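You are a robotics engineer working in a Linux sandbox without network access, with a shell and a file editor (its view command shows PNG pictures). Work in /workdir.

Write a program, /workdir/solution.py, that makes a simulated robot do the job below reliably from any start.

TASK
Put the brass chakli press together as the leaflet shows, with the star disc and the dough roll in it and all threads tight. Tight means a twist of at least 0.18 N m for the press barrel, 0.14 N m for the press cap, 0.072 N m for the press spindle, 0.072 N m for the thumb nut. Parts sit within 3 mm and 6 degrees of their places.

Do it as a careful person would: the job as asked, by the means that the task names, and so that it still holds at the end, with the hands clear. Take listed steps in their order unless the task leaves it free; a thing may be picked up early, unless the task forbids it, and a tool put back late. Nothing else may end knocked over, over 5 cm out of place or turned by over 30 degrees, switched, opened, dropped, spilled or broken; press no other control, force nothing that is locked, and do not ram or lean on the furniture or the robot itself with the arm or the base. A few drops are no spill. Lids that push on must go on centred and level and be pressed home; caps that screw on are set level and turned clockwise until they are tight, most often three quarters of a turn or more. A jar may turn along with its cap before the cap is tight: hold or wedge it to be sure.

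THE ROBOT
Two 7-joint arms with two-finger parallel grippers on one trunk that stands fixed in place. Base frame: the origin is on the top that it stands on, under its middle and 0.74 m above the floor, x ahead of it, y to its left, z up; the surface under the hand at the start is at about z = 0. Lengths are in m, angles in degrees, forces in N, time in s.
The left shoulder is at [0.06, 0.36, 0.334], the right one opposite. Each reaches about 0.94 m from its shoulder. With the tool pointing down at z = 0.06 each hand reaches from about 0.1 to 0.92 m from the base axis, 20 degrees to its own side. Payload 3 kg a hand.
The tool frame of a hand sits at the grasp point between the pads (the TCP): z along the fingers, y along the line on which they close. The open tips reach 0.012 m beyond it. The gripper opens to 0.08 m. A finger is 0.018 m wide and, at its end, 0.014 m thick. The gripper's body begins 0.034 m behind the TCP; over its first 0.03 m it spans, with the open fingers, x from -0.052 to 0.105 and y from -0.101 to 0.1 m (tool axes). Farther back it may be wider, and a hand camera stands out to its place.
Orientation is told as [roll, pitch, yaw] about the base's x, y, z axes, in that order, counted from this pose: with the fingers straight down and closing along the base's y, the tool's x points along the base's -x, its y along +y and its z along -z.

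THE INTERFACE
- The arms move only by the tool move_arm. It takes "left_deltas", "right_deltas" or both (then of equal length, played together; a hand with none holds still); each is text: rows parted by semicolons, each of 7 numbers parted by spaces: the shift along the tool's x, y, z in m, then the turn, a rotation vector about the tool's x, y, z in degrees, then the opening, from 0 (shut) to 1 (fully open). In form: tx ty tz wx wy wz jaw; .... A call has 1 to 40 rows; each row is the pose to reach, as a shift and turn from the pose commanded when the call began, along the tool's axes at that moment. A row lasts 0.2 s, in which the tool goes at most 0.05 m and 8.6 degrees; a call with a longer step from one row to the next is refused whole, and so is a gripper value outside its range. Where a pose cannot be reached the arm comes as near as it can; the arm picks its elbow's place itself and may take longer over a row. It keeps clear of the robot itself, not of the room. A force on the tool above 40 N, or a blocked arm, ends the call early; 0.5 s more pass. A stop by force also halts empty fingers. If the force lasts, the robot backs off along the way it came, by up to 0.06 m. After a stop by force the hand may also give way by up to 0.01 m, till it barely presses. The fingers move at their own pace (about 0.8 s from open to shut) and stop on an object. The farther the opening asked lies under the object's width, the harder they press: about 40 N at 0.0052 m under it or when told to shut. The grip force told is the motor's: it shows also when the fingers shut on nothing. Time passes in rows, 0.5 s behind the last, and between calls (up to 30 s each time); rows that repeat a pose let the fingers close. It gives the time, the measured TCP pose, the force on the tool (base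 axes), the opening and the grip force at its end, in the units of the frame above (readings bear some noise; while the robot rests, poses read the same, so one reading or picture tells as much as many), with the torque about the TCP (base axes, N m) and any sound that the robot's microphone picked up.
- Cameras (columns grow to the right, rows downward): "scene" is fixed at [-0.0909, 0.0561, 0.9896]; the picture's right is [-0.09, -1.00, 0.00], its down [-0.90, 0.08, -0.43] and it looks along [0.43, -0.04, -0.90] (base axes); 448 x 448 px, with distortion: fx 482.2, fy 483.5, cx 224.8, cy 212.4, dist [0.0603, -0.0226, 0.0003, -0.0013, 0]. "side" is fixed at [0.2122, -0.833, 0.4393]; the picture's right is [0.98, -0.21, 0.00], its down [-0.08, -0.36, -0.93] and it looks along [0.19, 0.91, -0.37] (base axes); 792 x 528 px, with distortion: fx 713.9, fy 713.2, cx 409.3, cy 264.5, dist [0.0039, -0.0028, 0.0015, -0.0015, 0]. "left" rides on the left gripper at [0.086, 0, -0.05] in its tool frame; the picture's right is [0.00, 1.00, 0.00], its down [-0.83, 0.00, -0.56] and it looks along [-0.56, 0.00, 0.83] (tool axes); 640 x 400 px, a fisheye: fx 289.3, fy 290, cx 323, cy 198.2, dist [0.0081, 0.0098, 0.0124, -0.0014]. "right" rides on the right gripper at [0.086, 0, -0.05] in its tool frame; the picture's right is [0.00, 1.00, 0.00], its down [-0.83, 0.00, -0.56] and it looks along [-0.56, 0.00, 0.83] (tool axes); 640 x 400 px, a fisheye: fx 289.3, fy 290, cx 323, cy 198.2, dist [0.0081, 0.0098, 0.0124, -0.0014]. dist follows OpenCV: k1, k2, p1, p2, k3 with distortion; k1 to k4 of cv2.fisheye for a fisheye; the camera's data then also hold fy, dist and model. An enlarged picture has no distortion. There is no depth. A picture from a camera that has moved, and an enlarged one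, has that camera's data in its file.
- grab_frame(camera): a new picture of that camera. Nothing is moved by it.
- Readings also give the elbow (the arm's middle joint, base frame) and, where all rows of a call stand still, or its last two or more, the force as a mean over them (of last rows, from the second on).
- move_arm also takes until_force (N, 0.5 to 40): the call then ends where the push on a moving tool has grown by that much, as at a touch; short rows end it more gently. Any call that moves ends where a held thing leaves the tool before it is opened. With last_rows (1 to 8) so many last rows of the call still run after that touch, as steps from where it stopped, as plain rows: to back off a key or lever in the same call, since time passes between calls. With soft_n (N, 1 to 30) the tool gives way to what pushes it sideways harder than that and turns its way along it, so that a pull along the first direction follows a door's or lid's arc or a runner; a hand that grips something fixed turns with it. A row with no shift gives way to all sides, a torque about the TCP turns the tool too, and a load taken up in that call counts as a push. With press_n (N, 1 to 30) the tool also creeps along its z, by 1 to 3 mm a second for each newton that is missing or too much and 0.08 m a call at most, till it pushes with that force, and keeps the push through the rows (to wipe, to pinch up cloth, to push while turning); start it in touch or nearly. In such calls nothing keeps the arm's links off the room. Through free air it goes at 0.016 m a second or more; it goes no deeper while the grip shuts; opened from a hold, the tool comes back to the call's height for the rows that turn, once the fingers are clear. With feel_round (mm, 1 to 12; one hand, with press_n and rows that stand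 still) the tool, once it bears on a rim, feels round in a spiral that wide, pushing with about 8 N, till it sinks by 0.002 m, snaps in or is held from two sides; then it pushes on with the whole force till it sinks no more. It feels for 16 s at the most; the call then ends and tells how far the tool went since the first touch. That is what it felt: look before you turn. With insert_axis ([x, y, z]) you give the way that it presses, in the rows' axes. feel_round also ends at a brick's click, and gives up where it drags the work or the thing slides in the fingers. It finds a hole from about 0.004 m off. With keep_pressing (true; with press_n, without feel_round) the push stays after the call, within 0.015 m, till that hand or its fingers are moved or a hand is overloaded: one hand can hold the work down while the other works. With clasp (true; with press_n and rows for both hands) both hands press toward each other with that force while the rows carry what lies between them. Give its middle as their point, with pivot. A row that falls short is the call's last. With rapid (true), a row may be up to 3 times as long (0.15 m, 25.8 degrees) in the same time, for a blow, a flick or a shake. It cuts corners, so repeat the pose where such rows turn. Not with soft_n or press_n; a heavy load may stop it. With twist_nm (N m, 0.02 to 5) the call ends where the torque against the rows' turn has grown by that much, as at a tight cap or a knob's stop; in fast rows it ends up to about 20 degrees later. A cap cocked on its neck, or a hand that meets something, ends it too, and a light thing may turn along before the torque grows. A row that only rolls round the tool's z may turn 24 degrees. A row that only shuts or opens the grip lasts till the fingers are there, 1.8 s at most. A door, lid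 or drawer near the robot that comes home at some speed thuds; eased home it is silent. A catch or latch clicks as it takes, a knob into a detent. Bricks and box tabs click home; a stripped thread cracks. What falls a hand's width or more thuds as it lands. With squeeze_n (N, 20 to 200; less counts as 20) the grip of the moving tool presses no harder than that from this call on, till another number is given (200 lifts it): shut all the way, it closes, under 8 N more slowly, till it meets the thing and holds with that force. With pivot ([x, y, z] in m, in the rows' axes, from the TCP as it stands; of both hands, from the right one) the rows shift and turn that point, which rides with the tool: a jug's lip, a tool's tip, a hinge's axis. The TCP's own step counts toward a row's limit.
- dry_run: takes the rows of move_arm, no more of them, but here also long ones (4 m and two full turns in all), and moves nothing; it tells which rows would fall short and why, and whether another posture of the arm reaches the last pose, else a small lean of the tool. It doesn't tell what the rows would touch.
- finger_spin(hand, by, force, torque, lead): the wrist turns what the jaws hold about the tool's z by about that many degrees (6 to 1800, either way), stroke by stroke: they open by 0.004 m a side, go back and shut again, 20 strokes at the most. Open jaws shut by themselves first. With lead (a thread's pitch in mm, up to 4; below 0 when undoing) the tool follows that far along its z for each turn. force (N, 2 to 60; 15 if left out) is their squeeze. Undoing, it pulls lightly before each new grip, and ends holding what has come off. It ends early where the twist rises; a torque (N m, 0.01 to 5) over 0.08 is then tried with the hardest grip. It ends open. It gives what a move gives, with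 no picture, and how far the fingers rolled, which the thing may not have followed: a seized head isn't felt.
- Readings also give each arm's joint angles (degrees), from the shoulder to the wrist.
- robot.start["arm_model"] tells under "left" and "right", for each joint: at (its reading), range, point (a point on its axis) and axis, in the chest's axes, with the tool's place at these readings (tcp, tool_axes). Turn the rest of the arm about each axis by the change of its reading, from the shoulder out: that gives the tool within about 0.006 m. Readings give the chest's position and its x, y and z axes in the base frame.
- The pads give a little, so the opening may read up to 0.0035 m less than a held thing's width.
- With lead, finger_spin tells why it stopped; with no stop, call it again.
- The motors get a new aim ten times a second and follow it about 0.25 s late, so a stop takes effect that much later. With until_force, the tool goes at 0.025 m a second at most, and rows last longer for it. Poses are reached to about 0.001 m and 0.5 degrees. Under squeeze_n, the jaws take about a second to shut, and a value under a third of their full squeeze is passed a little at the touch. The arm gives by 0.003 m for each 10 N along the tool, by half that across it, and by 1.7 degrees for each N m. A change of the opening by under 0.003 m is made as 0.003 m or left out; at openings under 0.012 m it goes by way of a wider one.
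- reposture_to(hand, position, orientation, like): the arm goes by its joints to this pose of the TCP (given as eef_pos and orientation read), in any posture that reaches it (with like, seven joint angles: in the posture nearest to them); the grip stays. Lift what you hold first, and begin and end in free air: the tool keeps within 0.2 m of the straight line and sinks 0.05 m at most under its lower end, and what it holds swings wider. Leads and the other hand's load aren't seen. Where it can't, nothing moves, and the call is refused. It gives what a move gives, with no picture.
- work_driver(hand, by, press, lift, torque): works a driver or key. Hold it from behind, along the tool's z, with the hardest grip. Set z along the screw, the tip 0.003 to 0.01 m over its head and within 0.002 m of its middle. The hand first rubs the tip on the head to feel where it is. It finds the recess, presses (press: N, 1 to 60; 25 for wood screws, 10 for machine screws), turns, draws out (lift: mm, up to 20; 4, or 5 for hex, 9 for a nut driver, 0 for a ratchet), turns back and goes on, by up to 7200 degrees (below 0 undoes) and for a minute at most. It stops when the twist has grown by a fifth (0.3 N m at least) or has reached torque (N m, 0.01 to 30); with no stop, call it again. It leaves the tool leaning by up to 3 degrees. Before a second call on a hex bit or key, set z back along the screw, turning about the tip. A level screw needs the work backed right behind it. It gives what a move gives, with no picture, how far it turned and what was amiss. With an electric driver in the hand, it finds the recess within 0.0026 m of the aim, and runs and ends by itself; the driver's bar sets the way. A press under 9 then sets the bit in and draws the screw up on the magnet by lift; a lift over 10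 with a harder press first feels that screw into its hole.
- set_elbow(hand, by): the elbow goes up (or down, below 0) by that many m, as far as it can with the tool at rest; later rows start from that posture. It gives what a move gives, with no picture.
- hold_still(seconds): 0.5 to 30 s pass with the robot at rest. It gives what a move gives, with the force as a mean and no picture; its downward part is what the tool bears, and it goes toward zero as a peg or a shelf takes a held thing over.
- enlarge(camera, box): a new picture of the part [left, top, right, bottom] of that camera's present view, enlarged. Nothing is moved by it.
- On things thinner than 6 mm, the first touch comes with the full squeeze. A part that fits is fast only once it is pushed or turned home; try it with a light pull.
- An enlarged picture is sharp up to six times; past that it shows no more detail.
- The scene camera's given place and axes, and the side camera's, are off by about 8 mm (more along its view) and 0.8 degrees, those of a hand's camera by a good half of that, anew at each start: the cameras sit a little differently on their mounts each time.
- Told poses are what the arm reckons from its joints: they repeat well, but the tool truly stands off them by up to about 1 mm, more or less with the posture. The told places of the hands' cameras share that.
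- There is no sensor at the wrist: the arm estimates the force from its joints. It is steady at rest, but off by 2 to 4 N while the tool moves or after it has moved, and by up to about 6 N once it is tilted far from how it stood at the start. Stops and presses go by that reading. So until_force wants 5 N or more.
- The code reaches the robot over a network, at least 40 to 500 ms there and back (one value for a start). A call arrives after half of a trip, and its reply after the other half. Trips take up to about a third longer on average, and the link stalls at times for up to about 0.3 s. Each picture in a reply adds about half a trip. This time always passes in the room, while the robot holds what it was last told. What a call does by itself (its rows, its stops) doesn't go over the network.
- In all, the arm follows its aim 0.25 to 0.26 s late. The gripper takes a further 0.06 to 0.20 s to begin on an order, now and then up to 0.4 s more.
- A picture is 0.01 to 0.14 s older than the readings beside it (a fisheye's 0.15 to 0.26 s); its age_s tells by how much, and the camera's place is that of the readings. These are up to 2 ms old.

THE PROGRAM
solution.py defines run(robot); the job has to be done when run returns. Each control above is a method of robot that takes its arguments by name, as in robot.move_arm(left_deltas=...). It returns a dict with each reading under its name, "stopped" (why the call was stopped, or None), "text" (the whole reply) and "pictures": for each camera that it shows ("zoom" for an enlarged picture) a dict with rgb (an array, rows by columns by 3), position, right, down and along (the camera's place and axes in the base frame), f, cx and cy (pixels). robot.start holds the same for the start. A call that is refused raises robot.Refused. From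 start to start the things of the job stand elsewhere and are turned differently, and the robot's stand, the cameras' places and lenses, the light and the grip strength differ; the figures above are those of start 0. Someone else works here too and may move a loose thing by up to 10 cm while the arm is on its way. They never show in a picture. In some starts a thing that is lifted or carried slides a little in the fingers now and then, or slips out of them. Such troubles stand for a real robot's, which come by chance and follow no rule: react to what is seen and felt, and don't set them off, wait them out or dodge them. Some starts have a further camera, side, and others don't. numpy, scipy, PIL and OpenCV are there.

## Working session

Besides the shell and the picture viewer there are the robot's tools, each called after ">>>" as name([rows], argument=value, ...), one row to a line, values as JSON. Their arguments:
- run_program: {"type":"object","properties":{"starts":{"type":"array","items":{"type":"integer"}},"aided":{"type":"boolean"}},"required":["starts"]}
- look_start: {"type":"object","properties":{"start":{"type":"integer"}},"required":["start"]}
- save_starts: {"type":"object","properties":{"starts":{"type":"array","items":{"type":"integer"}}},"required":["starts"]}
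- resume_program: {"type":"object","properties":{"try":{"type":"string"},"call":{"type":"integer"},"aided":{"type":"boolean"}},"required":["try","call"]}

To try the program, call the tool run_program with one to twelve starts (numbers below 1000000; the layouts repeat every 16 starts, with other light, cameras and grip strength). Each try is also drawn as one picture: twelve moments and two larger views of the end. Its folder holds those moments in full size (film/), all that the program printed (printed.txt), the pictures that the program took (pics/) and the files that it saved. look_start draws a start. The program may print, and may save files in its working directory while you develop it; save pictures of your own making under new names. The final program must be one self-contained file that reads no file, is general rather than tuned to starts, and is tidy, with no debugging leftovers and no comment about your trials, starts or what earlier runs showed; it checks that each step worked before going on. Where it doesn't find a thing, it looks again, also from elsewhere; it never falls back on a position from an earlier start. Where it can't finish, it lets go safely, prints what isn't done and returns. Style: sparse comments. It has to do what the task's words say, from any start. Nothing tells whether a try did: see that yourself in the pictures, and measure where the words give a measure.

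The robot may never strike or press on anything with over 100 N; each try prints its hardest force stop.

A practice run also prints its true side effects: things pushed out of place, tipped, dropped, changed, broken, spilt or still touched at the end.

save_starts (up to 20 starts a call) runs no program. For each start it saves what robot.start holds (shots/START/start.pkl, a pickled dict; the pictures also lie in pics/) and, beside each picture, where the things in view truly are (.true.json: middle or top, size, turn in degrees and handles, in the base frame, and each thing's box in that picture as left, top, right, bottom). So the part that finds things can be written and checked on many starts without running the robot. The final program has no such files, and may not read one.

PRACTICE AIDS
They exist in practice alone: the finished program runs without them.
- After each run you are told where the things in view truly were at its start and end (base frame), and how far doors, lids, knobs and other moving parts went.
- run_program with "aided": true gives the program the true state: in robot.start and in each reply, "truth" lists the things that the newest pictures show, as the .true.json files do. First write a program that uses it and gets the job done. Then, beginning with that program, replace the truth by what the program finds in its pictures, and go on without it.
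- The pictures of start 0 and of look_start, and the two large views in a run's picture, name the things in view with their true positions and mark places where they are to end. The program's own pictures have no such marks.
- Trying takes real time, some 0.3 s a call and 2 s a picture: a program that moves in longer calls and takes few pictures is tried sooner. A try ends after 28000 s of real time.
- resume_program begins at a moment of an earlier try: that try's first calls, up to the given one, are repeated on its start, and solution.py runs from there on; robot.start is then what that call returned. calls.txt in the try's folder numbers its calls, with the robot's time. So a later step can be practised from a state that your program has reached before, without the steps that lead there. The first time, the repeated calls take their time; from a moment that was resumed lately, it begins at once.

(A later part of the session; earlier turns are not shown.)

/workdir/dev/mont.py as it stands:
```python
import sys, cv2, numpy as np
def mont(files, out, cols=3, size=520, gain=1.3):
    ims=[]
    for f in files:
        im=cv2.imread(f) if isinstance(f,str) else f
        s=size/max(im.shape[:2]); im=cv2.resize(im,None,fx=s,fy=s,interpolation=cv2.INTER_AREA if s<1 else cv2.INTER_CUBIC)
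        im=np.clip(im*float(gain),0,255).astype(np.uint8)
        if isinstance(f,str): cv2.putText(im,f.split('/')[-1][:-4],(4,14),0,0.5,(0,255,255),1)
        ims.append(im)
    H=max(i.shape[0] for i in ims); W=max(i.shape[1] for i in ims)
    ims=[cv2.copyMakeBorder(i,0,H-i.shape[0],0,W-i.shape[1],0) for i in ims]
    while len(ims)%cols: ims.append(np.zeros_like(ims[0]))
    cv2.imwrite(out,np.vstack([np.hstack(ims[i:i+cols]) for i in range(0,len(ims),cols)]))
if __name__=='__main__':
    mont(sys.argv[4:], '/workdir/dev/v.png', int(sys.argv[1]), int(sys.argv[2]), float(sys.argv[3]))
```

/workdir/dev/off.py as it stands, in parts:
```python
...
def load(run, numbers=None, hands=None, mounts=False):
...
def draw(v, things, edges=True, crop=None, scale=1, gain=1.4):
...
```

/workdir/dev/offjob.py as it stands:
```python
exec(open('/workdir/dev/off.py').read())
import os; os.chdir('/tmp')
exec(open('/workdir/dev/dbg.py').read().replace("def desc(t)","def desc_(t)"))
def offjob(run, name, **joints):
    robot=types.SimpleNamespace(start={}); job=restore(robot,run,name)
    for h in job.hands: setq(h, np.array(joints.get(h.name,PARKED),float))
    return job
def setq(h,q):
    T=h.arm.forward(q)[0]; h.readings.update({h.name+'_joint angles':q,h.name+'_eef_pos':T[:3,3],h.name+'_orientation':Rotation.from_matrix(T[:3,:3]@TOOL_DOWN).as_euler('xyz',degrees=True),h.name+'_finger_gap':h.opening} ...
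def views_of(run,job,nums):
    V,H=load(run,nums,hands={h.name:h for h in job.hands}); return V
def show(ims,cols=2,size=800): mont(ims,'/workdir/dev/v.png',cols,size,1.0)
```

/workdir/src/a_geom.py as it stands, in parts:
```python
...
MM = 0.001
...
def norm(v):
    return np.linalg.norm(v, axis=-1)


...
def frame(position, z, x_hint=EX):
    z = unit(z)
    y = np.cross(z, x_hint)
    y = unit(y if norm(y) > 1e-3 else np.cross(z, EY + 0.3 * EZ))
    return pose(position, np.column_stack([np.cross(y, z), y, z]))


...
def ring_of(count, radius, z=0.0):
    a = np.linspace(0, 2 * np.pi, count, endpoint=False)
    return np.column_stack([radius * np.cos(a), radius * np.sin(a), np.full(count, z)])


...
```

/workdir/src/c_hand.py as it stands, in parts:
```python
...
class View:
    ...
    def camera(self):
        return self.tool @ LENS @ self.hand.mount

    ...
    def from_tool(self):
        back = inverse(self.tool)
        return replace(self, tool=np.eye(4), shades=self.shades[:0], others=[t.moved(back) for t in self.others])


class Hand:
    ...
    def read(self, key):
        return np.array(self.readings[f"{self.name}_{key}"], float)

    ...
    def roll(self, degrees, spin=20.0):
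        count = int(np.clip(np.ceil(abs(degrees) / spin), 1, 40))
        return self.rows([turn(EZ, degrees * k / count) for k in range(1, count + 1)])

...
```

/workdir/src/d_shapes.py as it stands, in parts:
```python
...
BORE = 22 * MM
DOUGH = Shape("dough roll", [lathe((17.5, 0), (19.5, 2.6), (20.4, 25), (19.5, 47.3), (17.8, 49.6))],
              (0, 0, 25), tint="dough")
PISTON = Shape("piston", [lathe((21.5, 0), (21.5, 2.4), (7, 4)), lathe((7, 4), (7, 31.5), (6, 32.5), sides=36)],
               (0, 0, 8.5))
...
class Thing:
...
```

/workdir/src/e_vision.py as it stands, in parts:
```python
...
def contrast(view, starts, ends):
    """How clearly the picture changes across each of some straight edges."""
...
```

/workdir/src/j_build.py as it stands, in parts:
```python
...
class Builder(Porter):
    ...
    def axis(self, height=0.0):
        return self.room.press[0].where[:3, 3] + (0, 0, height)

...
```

```bash
cd /workdir && cat src/f_find.py; cat dev/off.py
```

```text
# ---------------------------------------------------------------- finding things in wide views

class Plan:
    """The table top seen from above, as a grid on which the views vote."""

    def __init__(self, views, low, high, cell):
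        self.views, self.low, self.cell = views, np.array(low), cell
        axes = [np.arange(a, b, cell) for a, b in zip(low, high)]
        self.grid = np.stack(np.meshgrid(*axes, indexing="ij"), axis=-1)
        self.layers, self.sights = {}, {}
        self.unexplained = [np.full(view.rgb.shape[:2], 255, np.uint8) for view in views]

    def sight(self, z):
        """For each view, the cells that it sees at this height and their pixels."""
        if z not in self.sights:
            points = np.column_stack([self.grid.reshape(-1, 2), np.full(self.grid[..., 0].size, z)])
            self.sights[z] = []
            for view in self.views:
                pixels = view.project(points)
                seen = view.inside(pixels, 1)
                seen[seen] = ~hidden(view, points[seen])
                self.sights[z].append((seen, pixels[seen]))
        return self.sights[z]

    def layer(self, tint, z):
        """How well the views agree that the tint fills each cell at this height."""
        if (tint, z) not in self.layers:
            total, count = np.zeros((2, self.grid[..., 0].size))
            for view, unexplained, (seen, pixels) in zip(self.views, self.unexplained, self.sight(z)):
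                weight = sample(unexplained, pixels)
                total[seen] += weight * sample(likeness(view, tint), pixels)
                count[seen] += weight
            agreed = (total / np.maximum(count, 1)) ** 3 * (count > min(2, len(self.views)) - 0.5)
            self.layers[tint, z] = agreed.reshape(self.grid.shape[:2]).astype(np.float32)
        return self.layers[tint, z]

    def explain(self, things):
        """Takes known things out of the views, so that smaller ones stand out."""
        self.layers.clear()
        for view, unexplained in zip(self.views, self.unexplained):
            for piece in (apply(thing.where, piece) for thing in things for piece in thing.shape.pieces):
                if np.all((piece - view.camera[:3, 3]) @ view.camera[:3, 2] > 0.02):
                    corners = cv2.convexHull(np.int32(np.round(view.project(piece))))
                    cv2.fillConvexPoly(unexplained, corners, 0)
                    cv2.polylines(unexplained, [corners], True, 0, 4)

    def match(self, shape, where, heights, tint, band):
        """For each cell, how well a shape set there is filled inside and free around."""
        n = int(np.ceil((norm(apply(where, shape.points)[:, :2]).max() + band) / self.cell))
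        patch = np.stack(np.meshgrid(*[np.arange(-n, n + 1) * self.cell] * 2, indexing="ij"), axis=-1)
        score, inner, outer = [], 0, 0
        for z in heights:
            local = apply(inverse(where), np.dstack([patch, np.full(patch.shape[:2], z)]))
            filled = shape.distance(local, shape.bright) < 0.3 * self.cell
            if shape.bore:
                filled &= norm(local[..., :2]) > 0.019
            around = cv2.distanceTransform(np.uint8(~filled), cv2.DIST_L2, 3) * self.cell
            free = (around > 1.1 * self.cell) & (around < band + self.cell)
            score.append((self.layer(tint, z), filled, free))
            inner, outer = inner + filled.sum(), outer + free.sum()
        return sum(cv2.filter2D(layer, -1, np.float32(filled / max(inner, 1) - 0.8 * free / max(outer, 1)),
                                borderType=cv2.BORDER_CONSTANT) for layer, filled, free in score)

    def peaks(self, scores, poses, count, apart):
        best, which = np.max(scores, axis=0), np.argmax(scores, axis=0)
        found = []
        for _ in range(count):
            cell = np.unravel_index(best.argmax(), best.shape)
            if best[cell] < 0.12:
                break
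            found.append((best[cell], shift(*self.grid[cell]) @ poses[which[cell]]))
            best[norm(self.grid - self.grid[cell]) < apart] = -1
        return found


FLAT = ((0.03, 0.03, 0.0005), (0.05, 0.05, 10))


def find_furniture(views):
    """The leaflet on its easel and the two boards."""
    plan = Plan(views, (0.05, -0.55), (0.75, 0.6), 6 * MM)
    poses = [turn(EZ, yaw) for yaw in range(-30, 31, 3)]
    found = plan.peaks([plan.match(LEAFLET, p, [0.002], "bare", 0.02) for p in poses], poses, 2, 0.05)
    leaflets = [fit(Thing(LEAFLET, where), views, 2 * COARSE, FLAT, 1 * MM) for _, where in found]
    if not leaflets:
        raise Trouble("the leaflet is not in sight")
    leaflet = max(leaflets, key=lambda t: t.quality)
    plan.explain([leaflet])
    poses = [turn(EZ, yaw) for yaw in range(-90, 90, 5)]
    scores = [plan.match(BOARD, p, [0.006], "bare", 0.015) for p in poses]
    boards = [max((fit(Thing(BOARD, where @ turn(EZ, yaw)), views, 1.5 * COARSE, FLAT, 1 * MM) for yaw in (0, 90)),
                  key=lambda t: t.quality) for _, where in plan.peaks(scores, poses, 2, 0.2)]
    return leaflet, boards


def ground(boards, points, inset=0.0):
    """The height of whatever flat top lies under the points."""
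    points = np.array(points, float)
    points[..., 2] = BOARD.height / 2
    over = [np.zeros(points.shape[:-1], bool)] + [board.distance(points) < -inset for board in boards]
    return BOARD.height * np.any(over, axis=0)


def airborne(boards, thing):
    return np.min(thing.points[:, 2] - ground(boards, thing.points, 0.003))


def filling(thing, views, tint):
    """The mean likeness of a tint inside a thing's silhouette."""
    inner = np.vstack([p[::7] * 0.75 + 0.25 * p.mean(axis=0) for p in thing.shape.pieces[:thing.shape.bright]])
    if thing.shape.bore:
        inner[:, :2] = unit(inner[:, :2]) * 0.025
    points = apply(thing.where, inner)
    values = []
    for view in views:
        pixels = view.project(points)
        seen = view.inside(pixels) & ~hidden(view, points)
        for cover in masks(view, thing.shape):
            seen &= outside(pixels, *cover) > 0
        values += list(sample(likeness(view, tint), pixels[seen]))
    return np.mean(values) if values else 0.0


def judge(thing, views):
    """Weighs a fit's edges by how well its colour suits the part."""
    suits = ramp(filling(thing, views, thing.shape.tint), 0.2, 0.8)
    if thing.shape is CRANK:
        knob = Thing(KNOB, thing.where)
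        suits *= 0.5 + 0.5 * ramp(filling(knob, views, "knob") - 0.3 * filling(knob, views, "white"), 0.0, 0.25)
    return replace(thing, quality=thing.quality * suits)


def candidates(plan, shape, boards, count=3):
    """Fits of a part at the likeliest places, for each way in which it can rest."""
    found = []
    rests = shape.rests()
    lifts = [0.004] * len(rests)
    if shape is DISC:
        rests, lifts = [rests[0]] * 2, [0.004, BOARD.height + PEDESTAL.height]
    if shape is SPINDLE:
        lifts[0] = BOARD.height
    for rest, lift in zip(rests, lifts):
        on_axis = shape.turned and abs(rest[2, 2]) > 0.99
        poses = [shift(z=lift) @ turn(EZ, yaw) @ rest for yaw in ([0] if on_axis else range(0, 360, 15))]
        top = apply(poses[0], np.vstack(shape.pieces[:shape.bright]))[:, 2].max()
        heights = [z for z in (0.005, 0.011, 0.017, 0.023, 0.032, 0.044, 0.06, 0.08, 0.1) if lift < z < top]
        if shape is SPINDLE and on_axis:
            heights = [z for z in heights if z > 0.05]
        scores = [plan.match(shape, p, heights, shape.tint, 0.006) for p in poses]
        peaks = plan.peaks(scores, poses, count + 2 * (shape is DISC) + on_axis, 0.025)
        for score, where in peaks:
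            if score > 0.5 * peaks[0][0]:
                thing = Thing(shape, where)
                ways = [thing] + [thing.turned(EZ, 180)] * (shape is CRANK)
                found += [refit(way, plan.views, boards) for way in ways]
    return found


def refit(thing, views, boards):
    near = sorted(views, key=lambda v: norm(v.camera[:3, 3] - thing.middle))
    near = [v for v in near if v.inside(v.project(thing.middle), 5) and not hidden(v, thing.middle[None])[0]][:4]
    thing = judge(fit(thing, near, COARSE, (0.01, 15), 0.7 * MM, 60), near)
    air = airborne(boards, thing)
    afloat = abs(air) > 0.005 and not (thing.shape is DISC and abs(air - PEDESTAL.height) < 0.004)
    return replace(thing, quality=thing.quality * (0.5 if afloat else 1) * (len(near) > 1))


def overlap(a, b):
    """How deep two things stand in each other."""
    if norm(a.middle - b.middle) > a.shape.reach + b.shape.reach:
        return 0.0
    if norm(a.middle - b.middle) < 0.014:
        return np.inf
    return -min(x.distance(np.vstack([apply(y.where, y.shape.points[::5]), y.middle])).min() for x, y in ((a, b), (b, a)))


def choose(found, wanted, known=()):
    """The best fits that do not stand in each other, as many of each shape as wanted."""
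    chosen = []
    for thing in sorted(found, key=lambda t: -t.quality * t.shape.reach ** 0.15):
        room = wanted.count(thing.shape) > sum(t.shape is thing.shape for t in chosen)
        if room and thing.quality > 0.25 and all(overlap(thing, t) < 0.004 for t in [*chosen, *known]):
            chosen.append(thing)
    return chosen
# offline helpers: load the sources and saved views
import glob, pickle, time, sys, types
for _f in sorted(glob.glob('/workdir/src/*.py')): exec(compile(open(_f).read(), _f, 'exec'))
sys.path.insert(0, '/workdir/dev')
from mont import mont
np.set_printoptions(precision=4, suppress=True, linewidth=220)
SHAPES = {s.name: s for s in (RING, DISC, SPARE, BARREL, DOUGH, PISTON, CAP, SPINDLE, CRANK, NUT, BOARD, HOLDER, PEDESTAL, LEAFLET)}
class FakeHand:
    def __init__(s, name): s.name = name; s.mount = np.eye(4); s.bias = 0.0
def load(run, numbers=None, hands=None, mounts=False):
    hands = hands or {h: FakeHand(h) for h in HANDS}; out = []
    files = sorted(glob.glob(f'/workdir/runs/{run}/v[0-9]*.pkl')) if numbers is None else [f'/workdir/runs/{run}/v{n:03d}.pkl' for n in numbers]
    for f in files:
        d = pickle.load(open(f, 'rb'))
        if mounts: hands[d['hand']].mount = d['mount']; hands[d['hand']].colours = d.get('colours')
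        v = View(cv2.imdecode(d['rgb'], 1), d['f'], d['centre'], hands[d['hand']], d['tool'], d['gap'], d['shades'], [Thing(SHAPES[n], w) for n, w in d.get('others', [])])
        v.truth = d['truth']; v.joints = d['joints']; out.append(v)
    return out, hands
def tr(v, name):
    return [t for n, t in v.truth.items() if name in n and (('board' not in n and 'leaflet' not in n) or name in ('disc board', 'crank board', 'press leaflet'))][0]
def draw(v, things, edges=True, crop=None, scale=1, gain=1.4):
    im = cv2.resize(np.clip(v.rgb[:, :, ::-1]*gain, 0, 255).astype(np.uint8), None, fx=scale, fy=scale, interpolation=cv2.INTER_CUBIC)
    for t in things:
        X, px, n = outline(t.shape, t.where, v, v.camera, 200, masks(v, t.shape))
        if not len(X): continue
        for p in px: cv2.circle(im, tuple(np.int32(((p+0.5)*scale-0.5)*8)), 4, (255, 255, 0), -1, cv2.LINE_AA, 3)
        if edges:
            e, c = find_edges(v, t.shape.tint, px, n, 6)
            for p, k in zip(px+e[:, None]*n, c):
                if k > 0.2: cv2.circle(im, tuple(np.int32(((p+0.5)*scale-0.5)*8)), 4, (255, 0, 255), -1, cv2.LINE_AA, 3)
    return im
def add_columns(V):
    col = np.array([(0.06, y, z, 0.078) for y in (0.36, -0.36) for z in np.arange(0, 0.36, 0.04)])
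    for v in V: v.shades = np.vstack([v.shades, col])
def desc(t):
    return '%-10s mid %s lean %.1f axis %s head %.1f q %.2f' % (t.shape.name, np.round(t.middle*1000, 1), lean(t.where), np.round(t.where[:3, 2], 3), heading(t.where), t.quality)
```

```bash
cd /workdir && cat > dev/t43.py <<'E'
exec(open('/workdir/dev/offjob.py').read())
def rim_scores(views, mouth, radius, heights):
    offsets = np.vstack([np.zeros(3), ring_of(6, 0.8 * MM), ring_of(8, 1.5 * MM)])
    rims = np.array([ring_of(16, radius, z) for z in heights])[:, None] + offsets[:, None] + mouth * (1, 1, 0)
    score = 0
    for view in views:
        eye = view.camera[:3, 3]
        crossing = eye + (rims - eye) * (mouth[2] - eye[2]) / (rims[..., 2:] - eye[2])
        shown = norm(crossing - mouth) < BORE - 1 * MM
        shown &= np.roll(shown, 1, axis=2)
        edges = contrast(view, rims, np.roll(rims, 1, axis=2))
        score = score + np.sum(edges * shown, axis=2) / np.maximum(shown.sum(axis=2), 5)
    return score.max(axis=1)/len(views)
for run in ('032_start1','032_start2','032_start11'):
    for name in ('barrel','dough','piston'):
        d=pickle.load(open(f'/workdir/runs/{run}/state_{name}.pkl','rb')); job=offjob(run,name)
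        V=views_of(run,job,[d['views']-1,d['views']])
        for shape,seat,r in ((DOUGH,0.005,0.0195),(PISTON,0.0546,0.0065)):
            H=seat+shape.height+np.arange(-12,12.1,0.5)*MM
            s=rim_scores(V,job.axis(0.095),r,H); print(run,name,shape.name,'best %.2f at %.1f  median %.2f'%(s.max(),1000*(H[s.argmax()]-seat-shape.height),np.median(s)))
E
python3 dev/t43.py; grep -h "Tz" runs/032_start11/log.txt | grep "press_n': 2[28]" | awk '{for(i=1;i<=NF;i++) if($i ~ /^Tz/) printf "%s ", substr($i,3)} END{print ""}'; grep -h " 0.4[67]  ->" runs/032_start*/log.txt | grep -o "gap[0-9.]* g[0-9]*" | sort | uniq -c; grep -h "gap0.03[0-9]* g[1-9] " runs/02[2-6]*/log.txt | grep -o "gap[0-9.]* g[0-9]*" | sort | uniq -c
```

```text
032_start1 barrel dough roll best 0.30 at 2.0  median 0.27
032_start1 barrel piston best 0.32 at -11.0  median 0.30
032_start1 dough dough roll best 0.89 at -2.0  median 0.34
032_start1 dough piston best 0.44 at -12.0  median 0.33
032_start1 piston dough roll best 0.42 at -9.0  median 0.36
032_start1 piston piston best 0.75 at 1.0  median 0.37
032_start2 barrel dough roll best 0.27 at 1.5  median 0.23
032_start2 barrel piston best 0.25 at -6.5  median 0.23
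032_start2 dough dough roll best 1.04 at -2.0  median 0.28
032_start2 dough piston best 0.37 at -12.0  median 0.28
032_start2 piston dough roll best 0.44 at 12.0  median 0.37
032_start2 piston piston best 0.81 at 2.0  median 0.34
032_start11 barrel dough roll best 0.25 at 4.5  median 0.21
032_start11 barrel piston best 0.25 at -5.5  median 0.23
032_start11 dough dough roll best 0.95 at -2.0  median 0.28
032_start11 dough piston best 0.48 at -12.0  median 0.33
032_start11 piston dough roll best 0.41 at 12.0  median 0.35
032_start11 piston piston best 0.79 at -0.5  median 0.37
-0.18 -0.34 -0.32 -0.29 -0.33 -0.33 -0.06 -0.36 -0.14 -0.09 -0.27 -0.29 0.07 -0.36 -0.21 -0.32 -0.25 -0.40 
      3 gap0.0357 g2
      4 gap0.0372 g1
      2 gap0.0373 g1
      2 gap0.0374 g1
      1 gap0.0374 g2
      1 gap0.0377 g0
      1 gap0.0378 g0
      1 gap0.0381 g0
      2 gap0.0381 g1
      1 gap0.0382 g0
      3 gap0.0383 g1
      2 gap0.0384 g2
      1 gap0.0385 g2
```

```bash
cd /workdir && grep -n "view\|measure_load\|CHECKPOINT" runs/032_start11/log.txt | sed -n '/CHECKPOINT barrel/,/CHECKPOINT dough/p' | cut -c1-170; grep -n "gap0.0357" runs/02*/log.txt | head -3 | cut -c1-200
```

```text
396:CHECKPOINT barrel call 235 t 409.4
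409:   #239 view 50
412:   #242 view 51
420:   #246 view 52
433:   #255 view 53
434:>> measure_load left 
435:      fit(measure_load) dough roll foot [ -0.8 -26.1   3.2] lean 90.2 axis [ 0.004  1.    -0.003] head -0.4 q 0.78
436:<< measure_load 0.0s dough roll foot [ -0.8 -26.1   3.2] lean 90.2 axis [ 0.004  1.    -0.003] head -0.4 q 0.78
453:   #266 view 54
456:   #269 view 55
464:   #273 view 56
477:   #282 view 57
478:>> measure_load right 
479:      fit(measure_load) dough roll foot [-31.6  -0.2  11.6] lean 109.3 axis [ 0.944  0.001 -0.331] head -179.9 q 0.69
480:<< measure_load 0.0s dough roll foot [-31.6  -0.2  11.6] lean 109.3 axis [ 0.944  0.001 -0.331] head -179.9 q 0.69
495:   #291 view 58
498:   #294 view 59
507:   #298 view 60
522:   #308 view 61
525:   #311 view 62
526:>> measure_load right 
527:      fit(measure_load) dough roll foot [-3.3  0.  49.9] lean 179.2 axis [ 0.013 -0.006 -1.   ] head -29.7 q 0.78
528:<< measure_load 0.1s dough roll foot [-3.3  0.  49.9] lean 179.2 axis [ 0.013 -0.006 -1.   ] head -29.7 q 0.78
540:   #317 view 63
542:>> measure_load right 
543:      fit(measure_load) dough roll foot [-4.1  0.  50.2] lean 179.0 axis [ 0.017 -0.008 -1.   ] head -29.7 q 0.93
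544:<< measure_load 0.0s dough roll foot [-4.1  0.  50.2] lean 179.0 axis [ 0.017 -0.008 -1.   ] head -29.7 q 0.93
561:   #327 view 64
564:   #330 view 65
570:CHECKPOINT dough call 331 t 573.2
```

```bash
cd /workdir && cat > dev/t44.py <<'E'
exec(open('/workdir/dev/offjob.py').read())
job=offjob('032_start11','barrel'); V=views_of('032_start11',job,[61,63,57])
L=Thing(DOUGH,frame((-0.0041,0,0.0502),(0.017,-0.008,-1)))
L2=Thing(DOUGH,frame((-0.0316,0,0.0116),(0.944,0.001,-0.331)))
show([draw(v.from_tool(),[l],edges=False) for v,l in zip(V,(L,L,L2))],3,450)
E
python3 dev/t44.py
```

```text
(no output)
```

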